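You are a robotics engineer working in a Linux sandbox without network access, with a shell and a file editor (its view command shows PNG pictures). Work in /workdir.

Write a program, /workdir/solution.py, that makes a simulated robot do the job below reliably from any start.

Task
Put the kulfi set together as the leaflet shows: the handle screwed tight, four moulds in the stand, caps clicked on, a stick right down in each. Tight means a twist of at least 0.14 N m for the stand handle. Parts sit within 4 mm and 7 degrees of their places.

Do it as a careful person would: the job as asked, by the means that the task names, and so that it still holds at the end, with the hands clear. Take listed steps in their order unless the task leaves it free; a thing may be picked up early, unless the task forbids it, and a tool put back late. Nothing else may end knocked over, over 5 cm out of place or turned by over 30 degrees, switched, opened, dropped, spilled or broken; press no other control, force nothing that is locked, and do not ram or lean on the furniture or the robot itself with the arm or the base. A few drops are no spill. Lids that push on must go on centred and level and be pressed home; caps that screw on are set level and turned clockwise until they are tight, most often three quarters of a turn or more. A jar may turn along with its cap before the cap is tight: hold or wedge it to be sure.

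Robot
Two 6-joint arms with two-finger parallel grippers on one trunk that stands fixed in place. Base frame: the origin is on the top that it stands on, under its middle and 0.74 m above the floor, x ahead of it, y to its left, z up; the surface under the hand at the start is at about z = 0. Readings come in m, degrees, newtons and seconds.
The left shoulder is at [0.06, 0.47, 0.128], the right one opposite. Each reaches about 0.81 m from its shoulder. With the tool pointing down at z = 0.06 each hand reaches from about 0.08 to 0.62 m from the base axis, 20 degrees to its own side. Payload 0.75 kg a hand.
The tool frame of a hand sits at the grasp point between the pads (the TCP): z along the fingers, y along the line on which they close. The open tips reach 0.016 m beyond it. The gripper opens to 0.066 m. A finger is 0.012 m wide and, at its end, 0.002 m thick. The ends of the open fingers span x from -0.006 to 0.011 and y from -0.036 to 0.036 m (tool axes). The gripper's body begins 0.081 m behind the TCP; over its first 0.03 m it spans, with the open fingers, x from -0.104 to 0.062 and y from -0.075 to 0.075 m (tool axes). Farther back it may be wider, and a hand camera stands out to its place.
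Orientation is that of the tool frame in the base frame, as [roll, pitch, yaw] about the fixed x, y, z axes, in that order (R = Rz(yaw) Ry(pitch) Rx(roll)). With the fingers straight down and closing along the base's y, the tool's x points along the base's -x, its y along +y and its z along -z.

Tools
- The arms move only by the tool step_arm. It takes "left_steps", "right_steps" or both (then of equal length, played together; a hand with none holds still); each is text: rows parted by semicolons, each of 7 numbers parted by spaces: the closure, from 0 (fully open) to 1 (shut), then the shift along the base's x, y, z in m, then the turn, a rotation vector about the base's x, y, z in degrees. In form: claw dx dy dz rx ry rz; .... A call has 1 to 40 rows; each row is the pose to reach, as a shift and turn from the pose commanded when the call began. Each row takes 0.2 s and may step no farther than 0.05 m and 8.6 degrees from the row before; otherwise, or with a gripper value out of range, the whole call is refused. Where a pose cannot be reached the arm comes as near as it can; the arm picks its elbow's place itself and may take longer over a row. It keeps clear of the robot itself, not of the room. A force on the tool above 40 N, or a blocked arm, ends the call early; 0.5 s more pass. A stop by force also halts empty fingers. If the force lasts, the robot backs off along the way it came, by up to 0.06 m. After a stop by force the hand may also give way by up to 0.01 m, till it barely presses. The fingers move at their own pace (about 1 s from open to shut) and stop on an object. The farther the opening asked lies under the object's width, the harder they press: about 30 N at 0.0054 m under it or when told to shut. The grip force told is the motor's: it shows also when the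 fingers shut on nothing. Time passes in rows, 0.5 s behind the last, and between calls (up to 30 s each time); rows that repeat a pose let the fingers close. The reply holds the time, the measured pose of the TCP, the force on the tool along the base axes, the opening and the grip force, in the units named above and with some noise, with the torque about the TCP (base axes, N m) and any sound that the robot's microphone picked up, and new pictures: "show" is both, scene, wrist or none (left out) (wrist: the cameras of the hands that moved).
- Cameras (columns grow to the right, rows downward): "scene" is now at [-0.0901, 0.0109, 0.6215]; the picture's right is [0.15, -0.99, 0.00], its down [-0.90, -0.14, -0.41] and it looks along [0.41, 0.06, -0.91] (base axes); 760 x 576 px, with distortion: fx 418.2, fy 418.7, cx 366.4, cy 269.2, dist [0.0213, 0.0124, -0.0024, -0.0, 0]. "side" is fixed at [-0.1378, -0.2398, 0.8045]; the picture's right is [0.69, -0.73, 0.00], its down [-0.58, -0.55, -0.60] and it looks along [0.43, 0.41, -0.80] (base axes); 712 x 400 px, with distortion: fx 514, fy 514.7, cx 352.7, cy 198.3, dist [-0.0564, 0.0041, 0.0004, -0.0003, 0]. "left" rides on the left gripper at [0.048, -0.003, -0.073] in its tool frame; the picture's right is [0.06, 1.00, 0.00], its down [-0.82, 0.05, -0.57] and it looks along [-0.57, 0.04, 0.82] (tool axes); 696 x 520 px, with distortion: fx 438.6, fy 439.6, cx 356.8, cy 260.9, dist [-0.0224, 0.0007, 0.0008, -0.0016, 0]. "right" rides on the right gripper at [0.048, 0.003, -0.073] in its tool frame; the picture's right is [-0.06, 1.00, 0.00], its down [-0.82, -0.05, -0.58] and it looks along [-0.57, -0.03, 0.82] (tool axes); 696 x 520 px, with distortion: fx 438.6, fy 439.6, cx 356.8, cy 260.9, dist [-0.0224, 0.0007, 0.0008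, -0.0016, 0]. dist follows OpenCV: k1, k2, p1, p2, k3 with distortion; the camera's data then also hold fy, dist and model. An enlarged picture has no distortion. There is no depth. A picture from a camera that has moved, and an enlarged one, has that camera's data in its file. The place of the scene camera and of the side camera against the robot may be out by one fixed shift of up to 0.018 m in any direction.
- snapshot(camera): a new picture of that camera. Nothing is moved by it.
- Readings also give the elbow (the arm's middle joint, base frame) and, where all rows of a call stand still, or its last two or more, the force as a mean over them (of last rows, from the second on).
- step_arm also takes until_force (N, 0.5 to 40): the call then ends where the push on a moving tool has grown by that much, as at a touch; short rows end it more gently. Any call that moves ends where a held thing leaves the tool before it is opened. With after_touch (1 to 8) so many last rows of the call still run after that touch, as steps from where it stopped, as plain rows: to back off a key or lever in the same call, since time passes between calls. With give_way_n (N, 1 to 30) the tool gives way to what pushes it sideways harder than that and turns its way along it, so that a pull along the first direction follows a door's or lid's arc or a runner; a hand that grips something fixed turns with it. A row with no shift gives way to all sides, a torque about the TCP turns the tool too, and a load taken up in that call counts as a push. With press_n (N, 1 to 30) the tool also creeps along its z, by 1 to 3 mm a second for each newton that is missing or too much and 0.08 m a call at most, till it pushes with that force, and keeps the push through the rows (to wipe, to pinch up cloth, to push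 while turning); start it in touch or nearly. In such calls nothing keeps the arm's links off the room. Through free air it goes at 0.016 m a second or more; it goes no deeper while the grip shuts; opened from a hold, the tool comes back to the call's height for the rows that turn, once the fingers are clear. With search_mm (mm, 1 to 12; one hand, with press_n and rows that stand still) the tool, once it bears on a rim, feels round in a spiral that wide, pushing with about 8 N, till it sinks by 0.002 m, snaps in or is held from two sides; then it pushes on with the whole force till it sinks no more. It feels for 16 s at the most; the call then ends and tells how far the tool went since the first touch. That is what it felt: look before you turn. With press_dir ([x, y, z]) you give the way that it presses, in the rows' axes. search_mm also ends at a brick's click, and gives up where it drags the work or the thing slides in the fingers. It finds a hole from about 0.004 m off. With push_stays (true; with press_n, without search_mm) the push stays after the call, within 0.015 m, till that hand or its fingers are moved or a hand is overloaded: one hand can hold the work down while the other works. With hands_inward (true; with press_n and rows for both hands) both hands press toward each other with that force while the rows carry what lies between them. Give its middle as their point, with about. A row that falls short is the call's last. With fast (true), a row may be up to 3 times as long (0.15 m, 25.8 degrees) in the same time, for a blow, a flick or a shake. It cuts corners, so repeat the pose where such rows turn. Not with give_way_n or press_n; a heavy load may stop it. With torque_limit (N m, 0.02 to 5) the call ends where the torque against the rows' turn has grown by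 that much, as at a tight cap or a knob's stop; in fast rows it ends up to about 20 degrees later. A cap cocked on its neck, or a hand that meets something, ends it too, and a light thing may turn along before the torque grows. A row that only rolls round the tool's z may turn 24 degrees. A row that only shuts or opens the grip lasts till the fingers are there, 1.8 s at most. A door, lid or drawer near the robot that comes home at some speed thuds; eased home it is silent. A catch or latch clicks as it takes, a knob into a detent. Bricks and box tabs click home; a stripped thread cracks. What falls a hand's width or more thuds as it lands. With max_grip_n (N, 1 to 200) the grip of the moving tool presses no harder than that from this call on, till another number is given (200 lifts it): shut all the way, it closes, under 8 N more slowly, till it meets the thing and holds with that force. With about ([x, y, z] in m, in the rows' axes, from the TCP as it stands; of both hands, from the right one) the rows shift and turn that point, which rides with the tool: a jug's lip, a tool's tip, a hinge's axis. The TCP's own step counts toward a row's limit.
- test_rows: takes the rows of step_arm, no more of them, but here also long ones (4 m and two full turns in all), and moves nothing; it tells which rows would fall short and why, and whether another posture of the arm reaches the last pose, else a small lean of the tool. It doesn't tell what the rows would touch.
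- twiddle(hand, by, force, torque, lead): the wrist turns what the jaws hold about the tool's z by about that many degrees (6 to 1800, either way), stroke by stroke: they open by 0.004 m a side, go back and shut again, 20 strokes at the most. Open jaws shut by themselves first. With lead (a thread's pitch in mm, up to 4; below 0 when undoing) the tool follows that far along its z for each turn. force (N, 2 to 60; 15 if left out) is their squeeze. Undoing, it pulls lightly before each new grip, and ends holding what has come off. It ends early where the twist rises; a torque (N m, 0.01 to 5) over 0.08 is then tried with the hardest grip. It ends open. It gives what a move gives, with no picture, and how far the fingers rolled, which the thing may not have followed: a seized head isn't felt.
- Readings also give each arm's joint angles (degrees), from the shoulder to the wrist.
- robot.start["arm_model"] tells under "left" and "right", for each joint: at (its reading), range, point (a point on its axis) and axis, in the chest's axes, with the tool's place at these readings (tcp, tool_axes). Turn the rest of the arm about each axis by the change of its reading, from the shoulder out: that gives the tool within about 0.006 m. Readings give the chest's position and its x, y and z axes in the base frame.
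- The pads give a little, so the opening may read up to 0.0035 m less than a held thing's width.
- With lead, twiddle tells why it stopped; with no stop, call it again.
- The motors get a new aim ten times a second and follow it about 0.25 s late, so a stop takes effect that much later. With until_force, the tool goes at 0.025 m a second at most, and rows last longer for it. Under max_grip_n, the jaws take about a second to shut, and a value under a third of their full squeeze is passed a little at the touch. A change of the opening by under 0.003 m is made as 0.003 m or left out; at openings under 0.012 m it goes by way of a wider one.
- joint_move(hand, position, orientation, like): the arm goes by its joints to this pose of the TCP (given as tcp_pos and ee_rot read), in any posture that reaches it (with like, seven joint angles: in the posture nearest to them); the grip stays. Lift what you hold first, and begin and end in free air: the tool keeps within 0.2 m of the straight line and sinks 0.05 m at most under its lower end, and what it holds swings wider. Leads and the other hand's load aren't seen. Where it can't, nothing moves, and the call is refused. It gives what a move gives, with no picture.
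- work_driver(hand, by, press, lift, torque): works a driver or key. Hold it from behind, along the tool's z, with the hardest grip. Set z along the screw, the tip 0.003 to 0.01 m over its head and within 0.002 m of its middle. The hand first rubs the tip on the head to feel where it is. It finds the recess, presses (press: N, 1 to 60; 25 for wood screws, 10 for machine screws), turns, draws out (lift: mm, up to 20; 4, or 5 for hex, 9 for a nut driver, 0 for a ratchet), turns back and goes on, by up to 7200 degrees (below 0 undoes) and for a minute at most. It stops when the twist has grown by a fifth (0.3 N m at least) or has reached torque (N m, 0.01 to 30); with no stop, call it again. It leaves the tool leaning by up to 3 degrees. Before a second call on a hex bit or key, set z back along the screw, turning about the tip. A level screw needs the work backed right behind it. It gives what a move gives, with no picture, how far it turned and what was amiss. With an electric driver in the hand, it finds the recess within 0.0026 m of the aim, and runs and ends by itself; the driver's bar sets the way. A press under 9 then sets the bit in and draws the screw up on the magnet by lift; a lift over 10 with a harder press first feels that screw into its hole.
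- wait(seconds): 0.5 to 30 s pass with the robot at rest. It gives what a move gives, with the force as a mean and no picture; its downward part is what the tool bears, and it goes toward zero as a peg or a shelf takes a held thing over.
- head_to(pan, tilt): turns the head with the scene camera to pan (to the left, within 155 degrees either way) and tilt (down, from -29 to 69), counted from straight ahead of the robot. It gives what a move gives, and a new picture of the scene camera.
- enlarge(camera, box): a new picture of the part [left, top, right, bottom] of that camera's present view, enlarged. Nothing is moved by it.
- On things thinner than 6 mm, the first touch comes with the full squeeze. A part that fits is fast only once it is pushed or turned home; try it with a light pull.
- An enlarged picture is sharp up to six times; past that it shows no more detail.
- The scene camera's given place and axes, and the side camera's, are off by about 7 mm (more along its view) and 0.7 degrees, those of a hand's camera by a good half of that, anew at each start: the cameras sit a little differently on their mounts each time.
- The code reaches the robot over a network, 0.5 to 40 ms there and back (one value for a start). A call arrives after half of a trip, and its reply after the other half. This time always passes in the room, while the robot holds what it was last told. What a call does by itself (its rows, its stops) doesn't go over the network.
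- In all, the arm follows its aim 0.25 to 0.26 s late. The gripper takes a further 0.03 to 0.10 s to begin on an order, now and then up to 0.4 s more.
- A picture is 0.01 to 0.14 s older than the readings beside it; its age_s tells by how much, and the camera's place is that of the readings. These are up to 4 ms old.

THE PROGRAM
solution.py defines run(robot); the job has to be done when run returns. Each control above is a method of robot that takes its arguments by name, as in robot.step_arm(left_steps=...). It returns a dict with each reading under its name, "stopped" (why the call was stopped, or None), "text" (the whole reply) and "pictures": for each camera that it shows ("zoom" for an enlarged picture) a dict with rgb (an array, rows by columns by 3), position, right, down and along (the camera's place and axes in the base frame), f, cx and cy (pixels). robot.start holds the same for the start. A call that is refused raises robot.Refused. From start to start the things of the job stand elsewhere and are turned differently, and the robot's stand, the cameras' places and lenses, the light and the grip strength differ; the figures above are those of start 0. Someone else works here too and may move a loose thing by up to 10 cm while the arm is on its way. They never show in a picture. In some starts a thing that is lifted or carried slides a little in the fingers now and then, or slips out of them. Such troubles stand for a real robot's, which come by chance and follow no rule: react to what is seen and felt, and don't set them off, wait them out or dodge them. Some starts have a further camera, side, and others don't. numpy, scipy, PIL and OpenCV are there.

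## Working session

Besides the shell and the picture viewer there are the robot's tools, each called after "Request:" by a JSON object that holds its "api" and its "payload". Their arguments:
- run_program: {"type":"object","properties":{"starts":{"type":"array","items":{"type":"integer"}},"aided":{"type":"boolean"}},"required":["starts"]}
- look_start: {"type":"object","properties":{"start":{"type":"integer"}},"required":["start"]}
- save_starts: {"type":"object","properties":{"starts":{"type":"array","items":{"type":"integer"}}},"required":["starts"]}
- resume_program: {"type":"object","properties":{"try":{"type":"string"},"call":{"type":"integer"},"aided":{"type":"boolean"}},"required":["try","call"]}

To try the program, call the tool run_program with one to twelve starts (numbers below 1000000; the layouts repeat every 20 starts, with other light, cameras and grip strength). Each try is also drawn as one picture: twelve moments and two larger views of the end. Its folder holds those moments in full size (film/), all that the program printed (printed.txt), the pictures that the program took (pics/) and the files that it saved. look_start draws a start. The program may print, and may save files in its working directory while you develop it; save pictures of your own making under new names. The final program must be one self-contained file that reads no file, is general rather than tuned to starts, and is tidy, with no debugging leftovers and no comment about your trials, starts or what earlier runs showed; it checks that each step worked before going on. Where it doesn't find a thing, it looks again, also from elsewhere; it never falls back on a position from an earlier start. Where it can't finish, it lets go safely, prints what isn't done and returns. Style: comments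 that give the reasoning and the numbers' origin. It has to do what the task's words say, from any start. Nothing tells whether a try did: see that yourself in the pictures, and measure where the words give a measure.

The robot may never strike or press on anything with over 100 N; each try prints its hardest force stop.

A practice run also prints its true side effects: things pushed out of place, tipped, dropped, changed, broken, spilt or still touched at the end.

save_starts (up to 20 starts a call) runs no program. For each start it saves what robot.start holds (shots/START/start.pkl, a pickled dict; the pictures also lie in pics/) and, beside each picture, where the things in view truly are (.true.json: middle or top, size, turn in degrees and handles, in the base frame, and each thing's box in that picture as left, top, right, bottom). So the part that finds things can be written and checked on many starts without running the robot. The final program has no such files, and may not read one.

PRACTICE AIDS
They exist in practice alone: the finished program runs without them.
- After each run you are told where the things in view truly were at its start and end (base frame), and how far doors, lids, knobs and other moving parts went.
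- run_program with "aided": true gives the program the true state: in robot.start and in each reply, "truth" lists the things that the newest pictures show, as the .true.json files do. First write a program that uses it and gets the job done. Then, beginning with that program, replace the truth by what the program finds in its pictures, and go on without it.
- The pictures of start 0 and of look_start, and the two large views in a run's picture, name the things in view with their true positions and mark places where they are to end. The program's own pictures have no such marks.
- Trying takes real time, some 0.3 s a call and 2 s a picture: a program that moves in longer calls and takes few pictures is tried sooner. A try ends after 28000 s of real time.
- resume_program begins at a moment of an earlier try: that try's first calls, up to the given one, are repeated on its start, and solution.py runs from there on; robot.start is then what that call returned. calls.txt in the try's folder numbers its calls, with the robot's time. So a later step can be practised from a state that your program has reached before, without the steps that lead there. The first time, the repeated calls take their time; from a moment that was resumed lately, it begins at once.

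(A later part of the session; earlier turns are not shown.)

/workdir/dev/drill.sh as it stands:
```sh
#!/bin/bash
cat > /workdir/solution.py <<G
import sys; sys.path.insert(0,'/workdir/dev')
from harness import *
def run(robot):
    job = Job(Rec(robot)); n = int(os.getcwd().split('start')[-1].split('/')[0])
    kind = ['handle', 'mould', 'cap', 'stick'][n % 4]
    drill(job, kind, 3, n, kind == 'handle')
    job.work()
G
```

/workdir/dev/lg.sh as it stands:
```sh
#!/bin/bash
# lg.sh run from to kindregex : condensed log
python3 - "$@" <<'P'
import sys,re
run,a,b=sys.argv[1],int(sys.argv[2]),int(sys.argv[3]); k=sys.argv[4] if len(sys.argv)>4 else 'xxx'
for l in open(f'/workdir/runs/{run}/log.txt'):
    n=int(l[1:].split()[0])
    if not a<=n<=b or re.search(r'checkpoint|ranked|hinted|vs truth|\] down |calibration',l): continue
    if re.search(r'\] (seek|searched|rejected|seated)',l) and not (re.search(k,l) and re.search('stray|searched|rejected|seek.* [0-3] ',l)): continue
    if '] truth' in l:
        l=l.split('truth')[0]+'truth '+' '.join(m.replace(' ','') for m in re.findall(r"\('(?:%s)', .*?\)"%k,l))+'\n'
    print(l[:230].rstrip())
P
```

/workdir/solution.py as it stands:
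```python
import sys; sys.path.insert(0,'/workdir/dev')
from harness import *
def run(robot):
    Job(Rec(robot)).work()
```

```bash
cd /workdir; for s in 240 241 242 243 244 245 246 247; do echo == $s; grep -E "stroke" runs/026_start$s/log.txt | tail -2 | cut -c1-200; grep -c "PLAN" runs/026_start$s/log.txt; grep -E "\] press" runs/026_start$s/log.txt | grep snap | cut -c1-100; done
```

```text
== 240
[197 337s] stroke 3 0.11 [ 0.05  0.04 -0.01 -0.02  0.02  0.03  0.04 -0.01  0.01 -0.04  0.    0.  ] (311.6,116.6,-0.3) z(-0.3,0.0,1.00)
[216 366s] stroke 4 0.1 [0.06 0.02 0.04 0.02 0.03 0.02 0.04 0.04 0.06 0.29 0.37] (311.4,116.6,-0.2) z(-0.3,0.0,1.00)
15
[405 676s] press 24 [-2.1 -0.1 -0.5]mm [-0.5  0.8  0.5]deg None ['heard: snap'] [-0.5, 3.7, 19.3]
[440 725s] press 20 [ 0.1  1.8 -0. ]mm [ 0.3 -0.6 -0.5]deg None ['heard: snap'] [2.6, -2.3, 18.8]
[477 783s] press 24 [-0.1 -1.5 -0.6]mm [-0.8 -0.6  0.5]deg None ['heard: snap'] [-1.9, -3.6, 19.0]
== 241
[199 349s] stroke 3 0.08 [0.04 0.08 0.06 0.06 0.06 0.07 0.09 0.06 0.03 0.03 0.11 0.06] (307.5,191.6,-0.0) z(0.2,0.4,1.00)
[218 379s] stroke 4 0.1 [0.04 0.08 0.09 0.05 0.03 0.03 0.07 0.06 0.04 0.26 0.24] (305.2,194.5,-0.1) z(0.2,0.3,1.00)
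14
[368 619s] press 24 [-0.4  0.7 -0.5]mm [-0.3  0.3  0.5]deg None ['heard: snap'] [1.5, -3.2, 21.1]
[400 668s] press 20 [ 0.   0.4 -0.4]mm [ 0.7 -0.7 -0.3]deg None ['heard: snap'] [0.2, -1.6, 18.7]
[433 714s] press 24 [-0.5  0.6 -0.5]mm [ 0.7 -0.8 -0.7]deg None ['heard: snap'] [4.3, -2.4, 20.6]
[470 782s] press 20 [-0.8  0.3 -0.4]mm [-0.6  0.7  0.4]deg None ['heard: snap'] [1.4, -2.8, 19.5]
== 242
[178 288s] stroke 3 0.07 [0.   0.03 0.03 0.08 0.05 0.02 0.04 0.04 0.01 0.03 0.06 0.04] (355.4,-49.0,-0.6) z(-0.1,-0.1,1.00)
[198 320s] stroke 4 0.09 [ 0.03 -0.01 -0.01  0.04 -0.01 -0.01  0.02  0.04  0.02  0.2   0.39  0.28] (355.3,-51.1,-0.5) z(-0.1,-0.2,1.00)
14
[371 598s] press 24 [-0.9 -0.2 -0.3]mm [ 0.5  0.5 -0.4]deg None ['heard: snap'] [0.6, 2.7, 19.9]
[407 646s] press 24 [-0.8 -1.9 -1. ]mm [-0.7 -0.7  1. ]deg None ['heard: snap'] [-1.6, -0.5, 16.7]
[444 702s] press 24 [-1.3 -3.  -1.1]mm [-1.1 -0.9  0.5]deg None ['heard: snap'] [5.7, 4.5, 21.1]
[484 767s] press 24 [-0.1  3.5 -1. ]mm [ 0.9 -0.4 -0.3]deg None ['heard: snap'] [-2.0, 1.0, 17.8]
== 243
[202 344s] stroke 3 0.1 [0.09 0.02 0.04 0.05 0.04 0.01 0.05 0.06 0.02 0.09 0.07 0.04] (309.0,62.8,-0.1) z(-0.3,0.1,1.00)
[221 374s] stroke 4 0.1 [0.03 0.05 0.02 0.03 0.01 0.06 0.04 0.05 0.02 0.23 0.4 ] (309.5,62.7,-0.2) z(-0.4,0.1,1.00)
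15
[396 664s] press 20 [-0.5 -3.3 -0.2]mm [-0.8 -0.1  0.3]deg None ['heard: snap'] [-2.2, -4.1, 15.1]
[440 735s] press 28 [-1.3  1.5 -0.8]mm [-0.3  0.8  0.7]deg None ['heard: snap'] [0.8, -0.4, 22.1]
[477 785s] press 24 [ 2.4  1.5 -0.9]mm [ 0.3 -0.8 -0.1]deg None ['heard: snap'] [1.4, -2.7, 16.4]
[515 838s] press 24 [ 0.7  2.8 -0.7]mm [ 0.8 -0.8 -0.1]deg None ['heard: snap'] [-2.9, 2.6, 18.5]
== 244
[211 362s] stroke 3 0.09 [0.07 0.01 0.04 0.05 0.08 0.04 0.04 0.1  0.08 0.08 0.04 0.07] (305.2,66.6,-0.2) z(0.1,0.1,1.00)
[232 395s] stroke 4 0.11 [0.04 0.06 0.02 0.05 0.03 0.03 0.06 0.09 0.01 0.06 0.26 0.34] (299.5,73.6,-0.3) z(0.1,0.0,1.00)
15
[410 702s] press 20 [-1.8  0.2 -0.1]mm [-0.3  0.7  0.1]deg None ['heard: snap'] [-1.4, 3.7, 15.1]
[450 764s] press 24 [-1.5 -4.5 -0.5]mm [-1.  -0.1  0.3]deg None ['heard: snap'] [-2.5, -3.7, 19.1]
[493 832s] press 24 [ 1.9  1.8 -0.8]mm [ 0.3 -0.8 -0.1]deg None ['heard: snap'] [2.1, -0.8, 22.9]
[531 890s] press 20 [ 0.4  1.8 -0.5]mm [ 0.5 -0.5 -0.5]deg None ['heard: snap'] [-0.3, 0.4, 16.5]
== 245
[197 328s] stroke 3 0.15 [-0.01 -0.05  0.01 -0.03  0.01  0.01 -0.02  0.01 -0.02 -0.03 -0.01 -0.02] (357.2,190.1,-0.1) z(-0.0,0.0,1.00)
[215 357s] stroke 4 0.08 [0.05 0.05 0.07 0.06 0.04 0.05 0.08 0.07 0.08 0.31 0.43] (356.7,190.2,-0.1) z(-0.0,0.0,1.00)
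14
[367 590s] press 28 [-2.3 -0.9 -1.2]mm [-0.6  0.7  0.6]deg None ['heard: snap'] [1.2, -1.4, 23.6]
[399 637s] press 20 [-0.1  1.6 -0.9]mm [ 0.5 -0.1 -0.4]deg None ['heard: snap'] [-0.4, 1.1, 13.0]
[432 684s] press 24 [-0.1  1.6 -1. ]mm [ 0.8 -0.6 -0.2]deg None ['heard: snap'] [3.1, -2.0, 18.8]
[471 753s] press 24 [-1.8 -2.5 -1.2]mm [-1.   0.8  0.3]deg None ['heard: snap'] [0.4, -3.3, 21.3]
== 246
[197 329s] stroke 3 0.12 [0.06 0.01 0.01 0.04 0.03 0.03 0.01 0.03 0.05 0.02 0.05 0.01] (312.2,51.0,-0.4) z(-0.5,-0.1,1.00)
[216 359s] stroke 4 0.1 [ 0.03  0.06  0.07  0.02  0.03 -0.01  0.04  0.07  0.04  0.27  0.33] (313.1,49.7,-0.5) z(-0.4,-0.0,1.00)
15
[391 657s] press 24 [-2.  -0.1 -0.8]mm [0.1 0.7 0.1]deg None ['heard: snap'] [0.8, -5.5, 19.3]
[428 713s] press 24 [ 0.  -3.3 -0.8]mm [-0.7 -0.4  0.8]deg None ['heard: snap'] [5.8, 5.4, 21.0]
[464 770s] press 24 [ 0.7  2.1 -1.1]mm [ 0.6 -0.7 -0.4]deg None ['heard: snap'] [0.9, -2.4, 20.0]
== 247
[198 342s] stroke 3 0.1 [0.02 0.02 0.03 0.02 0.06 0.02 0.04 0.03 0.03 0.02 0.03 0.03] (358.7,61.6,0.1) z(0.2,0.1,1.00)
[217 372s] stroke 4 0.11 [ 0.05  0.01  0.    0.01 -0.03  0.03  0.05 -0.01  0.02  0.26  0.3 ] (356.7,62.0,0.0) z(0.2,0.1,1.00)
15
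[387 666s] press 24 [-2.2  1.5 -1. ]mm [-0.1  1.   0.9]deg None ['heard: snap'] [-0.2, 0.8, 19.5]
[423 723s] press 24 [-4.4 -1.2 -0.9]mm [-0.5  0.1  0.9]deg None ['heard: snap'] [0.8, 1.9, 19.6]
[463 784s] press 24 [-1.3  2.4 -0.9]mm [ 0.5 -0.5 -0.7]deg None ['heard: snap'] [3.1, -1.4, 19.9]
[501 846s] press 24 [ 0.2  2.7 -1.3]mm [ 1.  -0.6 -0.4]deg None ['heard: snap'] [-0.9, 0.5, 17.9]
```

```bash
cd /workdir; ls runs/026_start243/ov | grep ^0579; python - <<'P'
import cv2,glob,numpy as np
f=sorted(glob.glob('/workdir/runs/026_start243/ov/0579*'))
ims=[cv2.imread(x) for x in f[:2]]
cv2.imwrite('/workdir/m.png',np.hstack(ims))
P
```

```text
0579_236a_stick_27.jpg
0579_237a_stick_41.jpg
```

View /workdir/m.png

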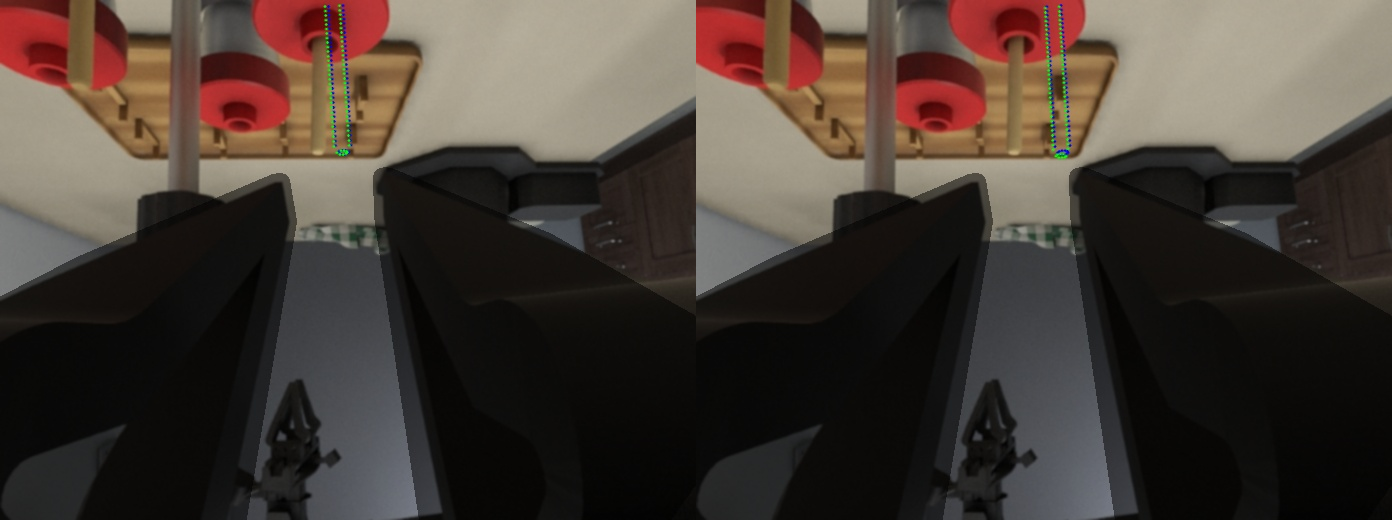

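```bash
cd /workdir; bash dev/drill.sh; cat solution.py
```

```text
import sys; sys.path.insert(0,'/workdir/dev')
from harness import *
def run(robot):
    job = Job(Rec(robot)); n = int(os.getcwd().split('start')[-1].split('/')[0])
    kind = ['handle', 'mould', 'cap', 'stick'][n % 4]
    drill(job, kind, 3, n, kind == 'handle')
    job.work()
```

Request:
{"api": "run_program", "payload": {"starts": [137,139,251,253,255,257,250,252], "aided": true}}

```text
start 137: the program ran to its end; ended at 1093 s after 661 calls; force stops 0; side effects: none; picture: runs/027_start137/film.png
truly, at the start (base frame, m): kulfi stand middle [0.366, 0.089, 0.032], turned -94.0 degrees; kulfi mould middle [0.296, 0.325, 0.03], turned -90.0 degrees; kulfi stick middle [0.27, -0.234, 0.072], turned -86.0 degrees; kulfi mould middle [0.296, 0.245, 0.03], turned -90.0 degrees; kulfi stick middle [0.314, -0.233, 0.072], turned -86.0 degrees; kulfi mould middle [0.424, 0.325, 0.03], turned -90.0 degrees; kulfi stick middle [0.358, -0.228, 0.072], turned -86.0 degrees; kulfi mould middle [0.424, 0.245, 0.03], turned -90.0 degrees; kulfi stick middle [0.405, -0.225, 0.072], turned -86.0 degrees; mould cap middle [0.263, -0.099, 0.015], turned -86.0 degrees; mould cap middle [0.329, -0.15, 0.015], turned -86.0 degrees; mould cap middle [0.387, -0.091, 0.015], turned -86.0 degrees; mould cap middle [0.452, -0.142, 0.015], turned -86.0 degrees; stand handle middle [0.463, -0.222, 0.065], turned -86.0 degrees; mould tray middle [0.36, 0.285, 0.013], turned -90.0 degrees; cap tray middle [0.361, -0.163, 0.018], turned -86.0 degrees
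truly, at the end (base frame, m): kulfi stand middle [0.366, 0.087, 0.032], turned -121.0 degrees; kulfi mould middle [0.316, 0.075, 0.048], turned -101.0 degrees; kulfi stick middle [0.353, 0.137, 0.076], turned -96.0 degrees; kulfi mould middle [0.353, 0.136, 0.048], turned 170.0 degrees; kulfi stick middle [0.415, 0.1, 0.076], turned 29.0 degrees; kulfi mould middle [0.415, 0.1, 0.048], turned 146.0 degrees; kulfi stick middle [0.317, 0.075, 0.076], turned -155.0 degrees; kulfi mould middle [0.379, 0.037, 0.048], turned -4.0 degrees; kulfi stick middle [0.379, 0.037, 0.076], turned -81.0 degrees; mould cap middle [0.353, 0.136, 0.093], turned -135.0 degrees; mould cap middle [0.316, 0.075, 0.093], turned -29.0 degrees; mould cap middle [0.415, 0.1, 0.093], turned -177.0 degrees; mould cap middle [0.379, 0.037, 0.093], turned 22.0 degrees; stand handle middle [0.366, 0.087, 0.115], turned 27.0 degrees; roti cloth middle [0.206, 0.781, 0.013], its own corners [[0.13, 0.786, 0.001], [0.206, 0.828, 0.001], [0.332, 0.832, 0.001], [0.219, 0.731, 0.001]], 30% lying open; mould tray middle [0.36, 0.285, 0.013], turned -90.0 degrees
Looking again: drill.
Looking again: drill.
Looking again: drill.

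start 139: the program ran to its end; ended at 2698 s after 1293 calls; force stops 0; side effects: none; picture: runs/027_start139/film.png
truly, at the start (base frame, m): kulfi stand middle [0.302, 0.073, 0.032], turned -94.0 degrees; kulfi mould middle [0.246, 0.325, 0.03], turned -90.0 degrees; kulfi stick middle [0.215, -0.23, 0.072], turned -90.0 degrees; kulfi mould middle [0.246, 0.245, 0.03], turned -90.0 degrees; kulfi stick middle [0.26, -0.232, 0.072], turned -90.0 degrees; kulfi mould middle [0.374, 0.325, 0.03], turned -90.0 degrees; kulfi stick middle [0.303, -0.23, 0.072], turned -90.0 degrees; kulfi mould middle [0.374, 0.245, 0.03], turned -90.0 degrees; kulfi stick middle [0.35, -0.23, 0.072], turned -90.0 degrees; mould cap middle [0.217, -0.095, 0.015], turned -90.0 degrees; mould cap middle [0.279, -0.15, 0.015], turned -90.0 degrees; mould cap middle [0.341, -0.095, 0.015], turned -90.0 degrees; mould cap middle [0.403, -0.15, 0.015], turned -90.0 degrees; stand handle middle [0.408, -0.23, 0.065], turned -90.0 degrees; cap tray middle [0.31, -0.165, 0.018], turned -90.0 degrees; mould tray middle [0.31, 0.285, 0.013], turned -90.0 degrees
truly, at the end (base frame, m): kulfi stand middle [0.298, 0.077, 0.032], turned -120.0 degrees; kulfi mould middle [0.348, 0.089, 0.048], turned 159.0 degrees; kulfi stick middle [0.311, 0.027, 0.076], turned 30.0 degrees; kulfi mould middle [0.284, 0.126, 0.048], turned 159.0 degrees; kulfi stick middle [0.249, 0.063, 0.076], turned -101.0 degrees; kulfi mould middle [0.248, 0.063, 0.048], turned -100.0 degrees; kulfi stick middle [0.285, 0.125, 0.076], turned -28.0 degrees; kulfi mould middle [0.311, 0.027, 0.048], turned -20.0 degrees; kulfi stick middle [0.308, -0.267, 0.006], turned 91.0 degrees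; mould cap middle [0.284, 0.126, 0.093], turned -148.0 degrees; mould cap middle [0.248, 0.063, 0.093], turned -41.0 degrees; mould cap middle [0.311, 0.027, 0.093], turned -129.0 degrees; mould cap middle [0.348, 0.09, 0.094], turned -169.0 degrees; stand handle middle [0.298, 0.077, 0.115], turned -124.0 degrees; mould tray middle [0.31, 0.285, 0.013], turned -90.0 degrees; roti cloth middle [0.156, 0.781, 0.013], its own corners [[0.08, 0.786, 0.001], [0.156, 0.828, 0.001], [0.282, 0.832, 0.001], [0.169, 0.731, 0.001]], 30% lying open
Looking again: drill.
Looking again: drill.
Looking again: what looked like a stick is none.
Looking again: what looked like a stick is none.
Looking again: the fingers closed to 0 mm on the stick.
Looking again: drill.
Looking again: the stick is not where it was.
Looking again: what looked like a stick is none.
Looking again: the stick is not where it was.
Looking again: the fingers closed to 0 mm on the stick.
Looking again: a stick is nowhere to be seen.
Looking again: what looked like a stick is none.
Looking again: what looked like a stick is none.
Looking again: a stick is nowhere to be seen.
Looking again: what looked like a stick is none.
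Looking again: what looked like a stick is none.
Looking again: what looked like a stick is none.
Looking again: the right arm was stopped: stopped in row 33 (right hand): the arm was blocked (forearm on something outside); the commanded pose is now the measured one.
Looking again: what looked like a stick is none.
Not done: 1 x stick

start 251: the program ran to its end; ended at 1277 s after 765 calls; force stops 0; side effects: none; picture: runs/027_start251/film.png
truly, at the start (base frame, m): kulfi stand middle [0.36, -0.056, 0.032], turned -90.0 degrees; kulfi mould middle [0.292, 0.217, 0.03], turned -95.0 degrees; kulfi stick middle [0.265, -0.33, 0.072], turned -90.0 degrees; kulfi mould middle [0.285, 0.137, 0.03], turned -95.0 degrees; kulfi stick middle [0.31, -0.332, 0.072], turned -90.0 degrees; kulfi mould middle [0.42, 0.206, 0.03], turned -95.0 degrees; kulfi stick middle [0.353, -0.33, 0.072], turned -90.0 degrees; kulfi mould middle [0.412, 0.126, 0.03], turned -95.0 degrees; kulfi stick middle [0.4, -0.33, 0.072], turned -90.0 degrees; mould cap middle [0.267, -0.195, 0.015], turned -90.0 degrees; mould cap middle [0.329, -0.25, 0.015], turned -90.0 degrees; mould cap middle [0.391, -0.195, 0.015], turned -90.0 degrees; mould cap middle [0.453, -0.25, 0.015], turned -90.0 degrees; stand handle middle [0.458, -0.33, 0.065], turned -90.0 degrees; cap tray middle [0.36, -0.265, 0.018], turned -90.0 degrees; mould tray middle [0.352, 0.171, 0.013], turned -95.0 degrees
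truly, at the end (base frame, m): kulfi stand middle [0.358, -0.05, 0.032], turned -117.0 degrees; kulfi mould middle [0.343, -0.001, 0.048], turned -107.0 degrees; kulfi stick middle [0.308, -0.065, 0.076], turned -48.0 degrees; kulfi mould middle [0.309, -0.065, 0.048], turned -127.0 degrees; kulfi stick middle [0.374, -0.098, 0.075], turned -78.0 degrees; kulfi mould middle [0.406, -0.034, 0.048], turned 171.0 degrees; kulfi stick middle [0.406, -0.035, 0.076], turned -40.0 degrees; kulfi mould middle [0.373, -0.097, 0.048], turned 63.0 degrees; kulfi stick middle [0.343, 0.0, 0.076], turned -112.0 degrees; mould cap middle [0.406, -0.034, 0.093], turned -97.0 degrees; mould cap middle [0.309, -0.065, 0.093], turned -30.0 degrees; mould cap middle [0.373, -0.097, 0.093], turned -115.0 degrees; mould cap middle [0.343, -0.001, 0.093], turned -69.0 degrees; stand handle middle [0.358, -0.05, 0.115], turned 43.0 degrees; roti cloth middle [0.206, 0.681, 0.013], its own corners [[0.13, 0.686, 0.001], [0.206, 0.728, 0.001], [0.332, 0.732, 0.001], [0.219, 0.631, 0.001]], 30% lying open; cap tray middle [0.359, -0.265, 0.018], turned -90.0 degrees
Looking again: drill.
Looking again: drill.
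Looking again: drill.

start 253: the program ran to its end; ended at 1271 s after 749 calls; force stops 0; side effects: none; picture: runs/027_start253/film.png
truly, at the start (base frame, m): kulfi stand middle [0.251, 0.028, 0.032], turned -80.0 degrees; kulfi mould middle [0.184, 0.273, 0.03], turned -84.0 degrees; kulfi stick middle [0.167, -0.291, 0.072], turned -87.0 degrees; kulfi mould middle [0.193, 0.193, 0.03], turned -84.0 degrees; kulfi stick middle [0.211, -0.289, 0.072], turned -87.0 degrees; kulfi mould middle [0.312, 0.286, 0.03], turned -84.0 degrees; kulfi stick middle [0.254, -0.285, 0.072], turned -87.0 degrees; kulfi mould middle [0.32, 0.207, 0.03], turned -84.0 degrees; kulfi stick middle [0.301, -0.282, 0.072], turned -87.0 degrees; mould cap middle [0.16, -0.156, 0.015], turned -87.0 degrees; mould cap middle [0.226, -0.207, 0.015], turned -87.0 degrees; mould cap middle [0.284, -0.148, 0.015], turned -87.0 degrees; mould cap middle [0.349, -0.199, 0.015], turned -87.0 degrees; stand handle middle [0.359, -0.279, 0.065], turned -87.0 degrees; cap tray middle [0.257, -0.22, 0.018], turned -87.0 degrees; kulfi leaflet middle [0.518, -0.113, 0.133], turned -91.0 degrees
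truly, at the end (base frame, m): kulfi stand middle [0.245, 0.031, 0.032], turned -108.0 degrees; kulfi mould middle [0.222, 0.076, 0.048], turned -95.0 degrees; kulfi stick middle [0.222, 0.076, 0.076], turned -117.0 degrees; kulfi mould middle [0.29, 0.054, 0.048], turned 137.0 degrees; kulfi stick middle [0.29, 0.054, 0.076], turned -100.0 degrees; kulfi mould middle [0.268, -0.015, 0.048], turned 33.0 degrees; kulfi stick middle [0.2, 0.007, 0.076], turned -89.0 degrees; kulfi mould middle [0.199, 0.007, 0.048], turned -101.0 degrees; kulfi stick middle [0.268, -0.016, 0.076], turned -68.0 degrees; mould cap middle [0.29, 0.054, 0.093], turned -94.0 degrees; mould cap middle [0.222, 0.076, 0.093], turned -22.0 degrees; mould cap middle [0.199, 0.007, 0.093], turned 165.0 degrees; mould cap middle [0.268, -0.015, 0.093], turned 47.0 degrees; stand handle middle [0.245, 0.031, 0.115], turned -107.0 degrees; roti cloth middle [0.106, 0.731, 0.013], its own corners [[0.03, 0.736, 0.001], [0.106, 0.778, 0.001], [0.232, 0.782, 0.001], [0.119, 0.68, 0.001]], 30% lying open; mould tray middle [0.251, 0.242, 0.013], turned -84.0 degrees
Looking again: drill.
Looking again: drill.
Looking again: drill.

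start 255: the program ran to its end; ended at 1556 s after 882 calls; force stops 0; side effects: kulfi stick2 is still touched; picture: runs/027_start255/film.png
truly, at the start (base frame, m): kulfi stand middle [0.3, 0.064, 0.032], turned -77.0 degrees; kulfi mould middle [0.246, 0.325, 0.03], turned -90.0 degrees; kulfi stick middle [0.215, -0.23, 0.072], turned -90.0 degrees; kulfi mould middle [0.246, 0.245, 0.03], turned -90.0 degrees; kulfi stick middle [0.26, -0.232, 0.072], turned -90.0 degrees; kulfi mould middle [0.374, 0.325, 0.03], turned -90.0 degrees; kulfi stick middle [0.303, -0.23, 0.072], turned -90.0 degrees; kulfi mould middle [0.374, 0.245, 0.03], turned -90.0 degrees; kulfi stick middle [0.35, -0.23, 0.072], turned -90.0 degrees; mould cap middle [0.217, -0.095, 0.015], turned -90.0 degrees; mould cap middle [0.279, -0.15, 0.015], turned -90.0 degrees; mould cap middle [0.341, -0.095, 0.015], turned -90.0 degrees; mould cap middle [0.403, -0.15, 0.015], turned -90.0 degrees; stand handle middle [0.408, -0.23, 0.065], turned -90.0 degrees; cap tray middle [0.31, -0.165, 0.018], turned -90.0 degrees; mould tray middle [0.31, 0.285, 0.013], turned -90.0 degrees
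truly, at the end (base frame, m): kulfi stand middle [0.297, 0.068, 0.032], turned -92.0 degrees; kulfi mould middle [0.335, 0.103, 0.048], turned 156.0 degrees; kulfi stick middle [0.253, -0.005, 0.063], turned -133.0 degrees; kulfi mould middle [0.259, 0.034, 0.048], turned -116.0 degrees; kulfi stick middle [0.332, 0.03, 0.075], turned -99.0 degrees; kulfi mould middle [0.261, 0.105, 0.048], turned -92.0 degrees; kulfi stick middle [0.239, -0.517, 0.253], turned -99.0 degrees; kulfi mould middle [0.332, 0.031, 0.048], turned -3.0 degrees; kulfi stick middle [0.26, 0.033, 0.075], turned -80.0 degrees; mould cap middle [0.335, 0.103, 0.093], turned -164.0 degrees; mould cap middle [0.332, 0.031, 0.093], turned 30.0 degrees; mould cap middle [0.261, 0.105, 0.093], turned -52.0 degrees; mould cap middle [0.259, 0.034, 0.093], turned 1.0 degrees; stand handle middle [0.297, 0.068, 0.115], turned -47.0 degrees; mould tray middle [0.31, 0.285, 0.013], turned -90.0 degrees; roti cloth middle [0.156, 0.781, 0.013], its own corners [[0.08, 0.786, 0.001], [0.156, 0.828, 0.001], [0.282, 0.832, 0.001], [0.169, 0.731, 0.001]], 30% lying open
Looking again: the handle sits askew.
Looking again: drill.
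Looking again: the right arm finds no free way.
Looking again: drill.
Looking again: drill.
Looking again: the fingers are blocked on their way to the stick.
Looking again: the fingers are blocked on their way to the stick.
Looking again: the stick does not go in.
Looking again: no hand can bring a stick to the stand.
Looking again: no hand can bring a stick to the stand.
Looking again: no hand can bring a stick to the stand.
Looking again: no hand can bring a stick to the stand.
Looking again: no hand can bring a stick to the stand.
Looking again: no hand can bring a stick to the stand.
Looking again: no hand can bring a stick to the stand.
Stopping here: the stick lies badly in the fingers.
Not done: 2 x stick

start 257: the program ran to its end; ended at 1269 s after 736 calls; force stops 0; side effects: none; picture: runs/027_start257/film.png
truly, at the start (base frame, m): kulfi stand middle [0.366, 0.089, 0.032], turned -94.0 degrees; kulfi mould middle [0.296, 0.325, 0.03], turned -90.0 degrees; kulfi stick middle [0.27, -0.234, 0.072], turned -86.0 degrees; kulfi mould middle [0.296, 0.245, 0.03], turned -90.0 degrees; kulfi stick middle [0.314, -0.233, 0.072], turned -86.0 degrees; kulfi mould middle [0.424, 0.325, 0.03], turned -90.0 degrees; kulfi stick middle [0.358, -0.228, 0.072], turned -86.0 degrees; kulfi mould middle [0.424, 0.245, 0.03], turned -90.0 degrees; kulfi stick middle [0.405, -0.225, 0.072], turned -86.0 degrees; mould cap middle [0.263, -0.099, 0.015], turned -86.0 degrees; mould cap middle [0.329, -0.15, 0.015], turned -86.0 degrees; mould cap middle [0.387, -0.091, 0.015], turned -86.0 degrees; mould cap middle [0.452, -0.142, 0.015], turned -86.0 degrees; stand handle middle [0.463, -0.222, 0.065], turned -86.0 degrees; cap tray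 middle [0.361, -0.163, 0.018], turned -86.0 degrees; mould tray middle [0.36, 0.285, 0.013], turned -90.0 degrees
truly, at the end (base frame, m): kulfi stand middle [0.361, 0.09, 0.032], turned -110.0 degrees; kulfi mould middle [0.315, 0.069, 0.048], turned 73.0 degrees; kulfi stick middle [0.34, 0.138, 0.076], turned -86.0 degrees; kulfi mould middle [0.408, 0.112, 0.048], turned 170.0 degrees; kulfi stick middle [0.408, 0.113, 0.076], turned -130.0 degrees; kulfi mould middle [0.34, 0.137, 0.048], turned 163.0 degrees; kulfi stick middle [0.383, 0.044, 0.076], turned -98.0 degrees; kulfi mould middle [0.383, 0.044, 0.048], turned 79.0 degrees; kulfi stick middle [0.316, 0.069, 0.076], turned -149.0 degrees; mould cap middle [0.34, 0.137, 0.093], turned -130.0 degrees; mould cap middle [0.315, 0.069, 0.093], turned -29.0 degrees; mould cap middle [0.408, 0.112, 0.093], turned -167.0 degrees; mould cap middle [0.383, 0.044, 0.093], turned 22.0 degrees; stand handle middle [0.361, 0.09, 0.115], turned -64.0 degrees; roti cloth middle [0.206, 0.781, 0.013], its own corners [[0.13, 0.786, 0.001], [0.206, 0.828, 0.001], [0.332, 0.832, 0.001], [0.219, 0.731, 0.001]], 30% lying open; mould tray middle [0.36, 0.285, 0.013], turned -90.0 degrees
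Looking again: drill.
Looking again: drill.
Looking again: drill.

start 250: the program ran to its end; ended at 1370 s after 783 calls; force stops 0; side effects: none; picture: runs/027_start250/film.png
truly, at the start (base frame, m): kulfi stand middle [0.307, 0.046, 0.032], turned -87.0 degrees; kulfi mould middle [0.246, 0.325, 0.03], turned -90.0 degrees; kulfi stick middle [0.215, -0.23, 0.072], turned -90.0 degrees; kulfi mould middle [0.246, 0.245, 0.03], turned -90.0 degrees; kulfi stick middle [0.26, -0.232, 0.072], turned -90.0 degrees; kulfi mould middle [0.374, 0.325, 0.03], turned -90.0 degrees; kulfi stick middle [0.303, -0.23, 0.072], turned -90.0 degrees; kulfi mould middle [0.374, 0.245, 0.03], turned -90.0 degrees; kulfi stick middle [0.35, -0.23, 0.072], turned -90.0 degrees; mould cap middle [0.217, -0.095, 0.015], turned -90.0 degrees; mould cap middle [0.279, -0.15, 0.015], turned -90.0 degrees; mould cap middle [0.341, -0.095, 0.015], turned -90.0 degrees; mould cap middle [0.403, -0.15, 0.015], turned -90.0 degrees; stand handle middle [0.408, -0.23, 0.065], turned -90.0 degrees; cap tray middle [0.31, -0.165, 0.018], turned -90.0 degrees; mould tray middle [0.31, 0.285, 0.013], turned -90.0 degrees
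truly, at the end (base frame, m): kulfi stand middle [0.304, 0.051, 0.032], turned -100.0 degrees; kulfi mould middle [0.346, 0.08, 0.048], turned 160.0 degrees; kulfi stick middle [0.346, 0.08, 0.076], turned -115.0 degrees; kulfi mould middle [0.262, 0.022, 0.048], turned -110.0 degrees; kulfi stick middle [0.273, 0.093, 0.076], turned 178.0 degrees; kulfi mould middle [0.274, 0.094, 0.048], turned -99.0 degrees; kulfi stick middle [0.263, 0.022, 0.076], turned -90.0 degrees; kulfi mould middle [0.333, 0.009, 0.048], turned -24.0 degrees; kulfi stick middle [0.333, 0.008, 0.076], turned -79.0 degrees; mould cap middle [0.274, 0.094, 0.093], turned -132.0 degrees; mould cap middle [0.333, 0.009, 0.094], turned 51.0 degrees; mould cap middle [0.262, 0.022, 0.093], turned 176.0 degrees; mould cap middle [0.346, 0.08, 0.093], turned -74.0 degrees; stand handle middle [0.304, 0.051, 0.115], turned -81.0 degrees; mould tray middle [0.31, 0.285, 0.013], turned -90.0 degrees; roti cloth middle [0.156, 0.781, 0.013], its own corners [[0.08, 0.786, 0.001], [0.156, 0.828, 0.001], [0.282, 0.832, 0.001], [0.169, 0.731, 0.001]], 30% lying open
Looking again: drill.
Looking again: drill.
Looking again: drill.
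Looking again: the cap is not where it was.

start 252: the program ran to its end; ended at 1191 s after 746 calls; force stops 0; side effects: none; picture: runs/027_start252/film.png
truly, at the start (base frame, m): kulfi stand middle [0.353, 0.133, 0.032], turned -87.0 degrees; kulfi mould middle [0.296, 0.375, 0.03], turned -90.0 degrees; kulfi stick middle [0.265, -0.18, 0.072], turned -90.0 degrees; kulfi mould middle [0.296, 0.295, 0.03], turned -90.0 degrees; kulfi stick middle [0.309, -0.182, 0.072], turned -90.0 degrees; kulfi mould middle [0.424, 0.375, 0.03], turned -90.0 degrees; kulfi stick middle [0.353, -0.18, 0.072], turned -90.0 degrees; kulfi mould middle [0.424, 0.295, 0.03], turned -90.0 degrees; kulfi stick middle [0.4, -0.18, 0.072], turned -90.0 degrees; mould cap middle [0.267, -0.045, 0.015], turned -90.0 degrees; mould cap middle [0.329, -0.1, 0.015], turned -90.0 degrees; mould cap middle [0.391, -0.045, 0.015], turned -90.0 degrees; mould cap middle [0.453, -0.1, 0.015], turned -90.0 degrees; stand handle middle [0.458, -0.18, 0.065], turned -90.0 degrees; cap tray middle [0.36, -0.115, 0.018], turned -90.0 degrees; mould tray middle [0.36, 0.335, 0.013], turned -90.0 degrees
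truly, at the end (base frame, m): kulfi stand middle [0.353, 0.133, 0.032], turned -103.0 degrees; kulfi mould middle [0.327, 0.177, 0.048], turned 167.0 degrees; kulfi stick middle [0.325, 0.176, 0.075], turned -13.0 degrees; kulfi mould middle [0.309, 0.106, 0.048], turned -92.0 degrees; kulfi stick middle [0.397, 0.161, 0.076], turned -130.0 degrees; kulfi mould middle [0.396, 0.161, 0.048], turned 137.0 degrees; kulfi stick middle [0.38, 0.088, 0.076], turned -80.0 degrees; kulfi mould middle [0.38, 0.089, 0.048], turned 13.0 degrees; kulfi stick middle [0.309, 0.106, 0.076], turned -73.0 degrees; mould cap middle [0.309, 0.106, 0.093], turned -39.0 degrees; mould cap middle [0.396, 0.161, 0.093], turned -159.0 degrees; mould cap middle [0.327, 0.177, 0.093], turned -114.0 degrees; mould cap middle [0.38, 0.089, 0.093], turned -1.0 degrees; stand handle middle [0.353, 0.133, 0.115], turned -64.0 degrees; mould tray middle [0.36, 0.335, 0.013], turned -90.0 degrees; roti cloth middle [0.206, 0.831, 0.013], its own corners [[0.13, 0.836, 0.001], [0.206, 0.878, 0.001], [0.332, 0.882, 0.001], [0.219, 0.78, 0.001]], 30% lying open
Looking again: drill.
Looking again: drill.
Looking again: the cap is not where it was.
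```

```bash
cd /workdir; bash dev/lg.sh 027_start255 100 175 handle | head -40; echo ......; n=$(grep -n DROP runs/027_start255/log.txt | head -1 | sed 's/.*\[//; s/ .*//'); bash dev/lg.sh 027_start255 $((n-14)) 900 stick | grep -v "sight\|cap by head" | cut -c1-200
```

```text
[101 201s] gripped handle 0.0267 [ 0.9 -0.6 -1.6]mm [-0.3 -0.4 -0.1]deg
[103 203s] in hand handle 0.8 [-0.1  0.9  0.5]mm [-0.5  0.   0. ]deg 0.0267
[105 206s] in hand handle 0.75 [ 0.1 -0.1  0. ]mm [ 0.  0. -0.]deg 0.0267
[106 206s] sight stand 0.81 [-0.3  0.7 -0.7]mm [-0.1  0.1 -0. ]deg
[111 212s] landed [ 0.1 -0.3  4.9]mm [-0.5 -0.1 -0. ]deg
[114 215s] sight handle 0.61 [-0.2  0.7  2.3]mm [ 0.5 -0.4  0.2]deg
[114 215s] placed [ 0.1 -0.4  7.3]mm [-0.2 -0.5 53.4]deg
[114 215s] TROUBLE the handle sits askew
[115 215s] truth ('handle',[300,64,119],0,-31.0)
[123 222s] seek handle (302.1,63.2,59.8) z(-0.2,-0.0,1.00) 0
[127 232s] sight handle 0.74 [ 1.2  0.4 -0.6]mm [-0.3  0.4 -0.1]deg
[129 233s] sight handle 0.74 [-0.   0.1 -0.5]mm [0. 0. 0.]deg
[134 243s] sight stand 0.8 [-0.4  0.1  0. ]mm [-0.1  0.2 -0. ]deg
[138 248s] gripped handle 0.0249 [ 0.3  0.7 -2.1]mm [ 0.3 -0.2 -0.1]deg
[150 265s] stroke 0 0.13 [-0.01  0.03  0.05  0.    0.02  0.03  0.02  0.02 -0.01  0.01  0.02  0.  ] (302.8,63.7,0.0) z(0.2,0.1,1.00)
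[155 276s] sight stand 0.8 [-1.9  1.9 -0.2]mm [-0.1  0.2 -0.4]deg
[158 281s] gripped handle 0.0267 [0.3 0.1 1. ]mm [ 0.  -0.2 -0.1]deg
[170 297s] stroke 1 0.13 [ 0.02 -0.02 -0.01  0.    0.02  0.01  0.07 -0.01 -0.01 -0.02  0.03  0.02] (300.9,65.6,-0.2) z(0.2,0.1,1.00)
[175 308s] sight stand 0.79 [-0.3  0.1 -0.1]mm [-0.1  0.1 -0. ]deg
......
[562 934s] placed [ 0.9 -2.2 -0.4]mm [-1.1 -0.8  8.7]deg
[562 934s] PLAN stick 0.6 (308.2,-230.9,3.0) z(-1.9,-0.2,1.00) right 45 3
[571 954s] gripped stick 0.0032 [-0.2  1.2 -0.7]mm [ 0.4 -0.1  0.2]deg
[573 956s] in hand stick 0.83 [ 2.2 -1.3 -2.7]mm [ 0.4  1.3 -0.4]deg 0.0032
[574 959s] DROP stick (293.1,-48.6,152.2) z(0.2,-0.1,1.00)
[576 962s] TROUBLE drill
[577 962s] truth ('stick',[215,-230,72],0,-90.0) ('stick',[260,-229,72],0,-90.0) ('stick',[295,13,34],61,175.0) ('stick',[260,33,75],3,-80.0)
[586 969s] seek stick (283.8,-45.7,1.5) z(7.0,46.2,0.58) None stray
[593 988s] examined stick 0.83 (283.8,-45.7,1.5) z(7.0,46.2,0.58) (311.4,69.2,66.6) z(-10.4,-48.1,-0.51) [0.2992 0.0125 0.0321]
[594 988s] truth ('stick',[215,-230,72],0,-90.0) ('stick',[260,-229,72],0,-90.0) ('stick',[295,13,34],61,175.0) ('stick',[260,33,75],3,-80.0)
[594 988s] PLAN stick 4.2 (311.4,69.2,66.6) z(-10.4,-48.1,-0.51) right 90 3
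[608 1023s] gripped stick 0.0035 [0.8 0.1 1.9]mm [ 0.1 -0.1  0.3]deg
[610 1025s] in hand stick 0.86 [-1.1 -0.3  6.2]mm [-0.  -2.6 -0. ]deg 0.0035
[610 1025s] TROUBLE the right arm finds no free way
[611 1025s] truth ('stick',[214,-231,72],0,-90.0) ('stick',[257,-233,71],4,-86.0) ('stick',[296,12,80],62,175.0) ('stick',[260,33,75],3,-80.0)
[613 1037s] DROP stick (311.5,41.8,155.5) z(-16.9,-47.0,-0.49)
[615 1040s] TROUBLE drill
[616 1040s] truth ('stick',[214,-231,72],0,-90.0) ('stick',[257,-233,71],4,-86.0) ('stick',[277,-31,13],95,166.0) ('stick',[260,33,75],3,-80.0)
[625 1048s] seek stick (270.5,-102.3,2.2) z(3.0,55.3,0.26) None stray
[632 1070s] examined stick 0.82 (270.5,-102.3,2.2) z(3.0,55.3,0.26) (262.5,-97.5,18.8) z(14.0,55.3,-0.10) [ 0.279  -0.0324  0.0124]
[633 1070s] truth ('stick',[214,-231,72],0,-90.0) ('stick',[257,-233,71],4,-86.0) ('stick',[277,-31,13],95,166.0) ('stick',[260,33,75],3,-80.0)
[633 1070s] PLAN stick 0.7 (261.4,-229.9,3.9) z(-2.8,-3.2,1.00) right 45 3
[642 1095s] gripped stick 0.0035 [ 0.4  0.9 -0.5]mm [-0.1 -0.4 -0.2]deg
[644 1097s] in hand stick 0.84 [ 0.2  1.  -0.6]mm [-0.4  0.2  0.4]deg 0.0035
[646 1101s] in hand stick 0.83 [ 0.4 -0.3 -0.3]mm [ 0.1  0.3 -0.1]deg 0.0035
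[647 1101s] stick by head 0.82 [ 1.1 -2.9  0.1]mm [-0.9 -0.3 -0. ]deg
[658 1116s] landed [-0.4 -2.1 -0.4]mm [-0.8 -0.3  0.4]deg
[661 1120s] placed [-0.2 -1.8  0. ]mm [ -1.2  -0.2 -12.1]deg
[661 1120s] PLAN stick 1.4 (215.9,-230.9,4.1) z(0.0,-0.2,1.00) right 45 1
[670 1136s] gripped stick 0.0035 [-1.1  1.7  0.5]mm [ 0.4  0.1 -0. ]deg
[672 1138s] in hand stick 0.83 [ 0.4  0.5 -1. ]mm [-0.2  0.3  0.2]deg 0.0035
[673 1143s] DROP stick (238.9,-43.3,227.3) z(0.1,6.3,0.99)
[675 1145s] TROUBLE drill
[676 1145s] truth ('stick',[253,-5,63],23,-133.0) ('stick',[331,30,76],3,-99.0) ('stick',[277,-31,13],95,166.0) ('stick',[260,33,75],3,-80.0)
[685 1153s] seek stick (261.2,-100.2,19.3) z(14.1,55.3,-0.09) None stray
[685 1153s] seek stick (243.3,-29.1,0.5) z(17.0,22.3,0.87) None stray
[692 1175s] examined stick 0.81 (261.2,-100.2,19.3) z(14.1,55.3,-0.09) (262.7,-98.0,18.7) z(13.8,55.4,-0.09) [ 0.279  -0.0328  0.0127]
[693 1175s] truth ('stick',[253,-5,63],23,-133.0) ('stick',[331,30,76],3,-99.0) ('stick',[277,-31,13],95,166.0) ('stick',[260,33,75],3,-80.0)
[699 1194s] examined stick 0.83 (243.3,-29.1,0.5) z(17.0,22.3,0.87) (267.6,17.0,124.7) z(-10.2,-19.6,-0.92) [ 0.2555 -0.0061  0.0624]
[700 1194s] truth ('stick',[253,-5,63],23,-133.0) ('stick',[331,30,76],3,-99.0) ('stick',[277,-31,13],95,166.0) ('stick',[260,33,75],3,-80.0)
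[700 1194s] PLAN stick 2.0 (295.2,32.5,6.7) z(-13.8,-55.4,0.09) left 90 1
[712 1229s] TROUBLE the fingers are blocked on their way to the stick
[713 1229s] truth ('stick',[253,-5,63],23,-133.0) ('stick',[331,30,76],3,-99.0) ('stick',[277,-31,13],95,166.0) ('stick',[260,33,75],3,-80.0)
[722 1241s] seek stick (267.2,16.9,124.7) z(-9.9,-19.5,-0.92) None stray
[722 1241s] seek stick (295.9,33.4,6.0) z(-13.9,-55.4,0.08) None stray
[729 1257s] examined stick 0.83 (267.2,16.9,124.7) z(-9.9,-19.5,-0.92) (267.5,16.9,124.6) z(-10.2,-19.6,-0.92) [ 0.2554 -0.0062  0.0624]
[730 1257s] truth ('stick',[253,-5,63],23,-133.0) ('stick',[331,30,76],3,-99.0) ('stick',[277,-31,13],95,166.0) ('stick',[260,33,75],3,-80.0)
[736 1272s] examined stick 0.83 (295.9,33.4,6.0) z(-13.9,-55.4,0.08) (295.6,33.2,4.5) z(-14.1,-55.2,0.10) [ 0.279  -0.0319  0.0114]
[737 1272s] truth ('stick',[253,-5,63],23,-133.0) ('stick',[331,30,76],3,-99.0) ('stick',[277,-31,13],95,166.0) ('stick',[260,33,75],3,-80.0)
[737 1272s] PLAN stick 1.0 (295.6,33.2,4.5) z(-14.1,-55.2,0.10) right 65 0
[748 1303s] TROUBLE the fingers are blocked on their way to the stick
[749 1303s] truth ('stick',[253,-5,63],23,-133.0) ('stick',[331,30,76],3,-99.0) ('stick',[277,-31,13],95,166.0) ('stick',[260,33,75],3,-80.0)
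[758 1311s] seek stick (267.2,17.0,124.8) z(-10.0,-19.5,-0.92) None stray
[758 1311s] seek stick (296.5,33.2,4.9) z(-14.2,-55.3,0.09) None stray
[765 1332s] examined stick 0.83 (267.2,17.0,124.8) z(-10.0,-19.5,-0.92) (243.5,-29.1,0.5) z(10.2,19.6,0.92) [ 0.2555 -0.006   0.0628]
[766 1332s] truth ('stick',[253,-5,63],23,-133.0) ('stick',[331,30,76],3,-99.0) ('stick',[277,-31,13],95,166.0) ('stick',[260,33,75],3,-80.0)
[772 1350s] examined stick 0.83 (296.5,33.2,4.9) z(-14.2,-55.3,0.09) (262.5,-97.5,18.3) z(14.1,55.3,-0.09) [ 0.2792 -0.0324  0.0121]
[773 1350s] truth ('stick',[253,-5,63],23,-133.0) ('stick',[331,30,76],3,-99.0) ('stick',[277,-31,13],95,166.0) ('stick',[260,33,75],3,-80.0)
[773 1350s] PLAN stick 1.0 (295.8,32.8,5.8) z(-14.1,-55.3,0.09) right 65 0
[783 1378s] gripped stick 0.0035 [ 1.1 -1.1 -1.5]mm [-0.3 -0.  -0.2]deg
[785 1380s] in hand stick 0.83 [ 0.3 -0.6  0.4]mm [ 0.1 -0.  -0.2]deg 0.0035
[788 1391s] in hand stick 0.83 [ 1.3  0.3 -1.8]mm [-0.   0.9  0.1]deg 0.0035
[789 1391s] stick by head 0.83 [ 0.4 -0.4  0.2]mm [1.1 0.3 0. ]deg
[794 1396s] in hand stick 0.83 [ 0.4 -0.1  1. ]mm [ 0.  -0.1 -0.1]deg 0.0035
[795 1396s] stick by head 0.83 [ 1.  -1.1  0.2]mm [-0.2 -0.2  0. ]deg
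[801 1402s] in hand stick 0.83 [-0.7  1.2  2. ]mm [-0.1 -0.6  0.4]deg 0.0035
[802 1402s] stick by head 0.83 [ 1.3 -2.3  0.1]mm [-0.8 -0.4  0. ]deg
[809 1410s] in hand stick 0.83 [-0.4 -0.2 -0.1]mm [ 0.1  0.2 -0.2]deg 0.0035
[810 1410s] stick by head 0.83 [ 1.4 -3.1  0.1]mm [-1.3 -0.5  0. ]deg
[816 1417s] TROUBLE the stick does not go in
[817 1417s] truth ('stick',[253,-5,63],23,-133.0) ('stick',[332,30,75],4,-99.0) ('stick',[335,22,178],176,37.0) ('stick',[260,33,75],3,-80.0)
[826 1425s] seek stick (243.5,-29.3,0.4) z(10.1,19.7,0.92) None stray
[827 1425s] PLAN stick inf (334.9,15.9,103.9) z(-0.3,3.0,1.00) right 67 False
[827 1425s] TROUBLE no hand can bring a stick to the stand
[828 1425s] truth ('stick',[253,-5,63],23,-133.0) ('stick',[332,30,75],4,-99.0) ('stick',[239,-517,253],112,-99.0) ('stick',[260,33,75],3,-80.0)
[835 1444s] seek stick (243.5,-29.4,0.4) z(10.1,19.7,0.92) None stray
[836 1444s] PLAN stick inf (334.9,15.9,103.9) z(-0.3,3.0,1.00) right 67 False
[836 1444s] TROUBLE no hand can bring a stick to the stand
[837 1444s] truth ('stick',[253,-5,63],23,-133.0) ('stick',[332,30,75],4,-99.0) ('stick',[239,-517,253],112,-99.0) ('stick',[260,33,75],3,-80.0)
[844 1465s] seek stick (243.6,-29.3,0.3) z(10.1,19.7,0.92) None stray
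[845 1465s] PLAN stick inf (334.9,15.9,103.9) z(-0.3,3.0,1.00) right 67 False
[845 1465s] TROUBLE no hand can bring a stick to the stand
[846 1465s] truth ('stick',[253,-5,63],23,-133.0) ('stick',[332,30,75],4,-99.0) ('stick',[239,-517,253],112,-99.0) ('stick',[260,33,75],3,-80.0)
[853 1484s] seek stick (243.6,-29.4,0.3) z(10.1,19.7,0.92) None stray
[853 1484s] seek stick (334.6,27.7,7.9) z(-1.1,2.4,1.00) 0
[854 1484s] PLAN stick inf (334.9,15.9,103.9) z(-0.3,3.0,1.00) right 67 False
[854 1484s] TROUBLE no hand can bring a stick to the stand
[855 1484s] truth ('stick',[253,-5,63],23,-133.0) ('stick',[332,30,75],4,-99.0) ('stick',[239,-517,253],112,-99.0) ('stick',[260,33,75],3,-80.0)
[862 1503s] seek stick (243.6,-29.4,0.3) z(10.1,19.7,0.92) None stray
[862 1503s] seek stick (334.6,27.9,7.9) z(-1.1,2.2,1.00) 1
[863 1503s] PLAN stick inf (334.9,15.9,103.9) z(-0.3,3.0,1.00) right 67 False
[863 1503s] TROUBLE no hand can bring a stick to the stand
[864 1503s] truth ('stick',[253,-5,63],23,-133.0) ('stick',[332,30,75],4,-99.0) ('stick',[239,-517,253],112,-99.0) ('stick',[260,33,75],3,-80.0)
[871 1521s] seek stick (243.6,-29.3,0.3) z(10.2,19.7,0.92) None stray
[872 1521s] PLAN stick inf (334.9,15.9,103.9) z(-0.3,3.0,1.00) right 67 False
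[872 1521s] TROUBLE no hand can bring a stick to the stand
[873 1521s] truth ('stick',[253,-5,63],23,-133.0) ('stick',[332,30,75],4,-99.0) ('stick',[239,-517,253],112,-99.0) ('stick',[260,33,75],3,-80.0)
[880 1539s] seek stick (243.6,-29.4,0.2) z(10.1,19.7,0.92) None stray
[881 1539s] PLAN stick inf (334.9,15.9,103.9) z(-0.3,3.0,1.00) right 67 False
[881 1539s] TROUBLE no hand can bring a stick to the stand
[882 1539s] truth ('stick',[253,-5,63],23,-133.0) ('stick',[332,30,75],4,-99.0) ('stick',[239,-517,253],112,-99.0) ('stick',[260,33,75],3,-80.0)
```

View /workdir/runs/027_start255/film.png

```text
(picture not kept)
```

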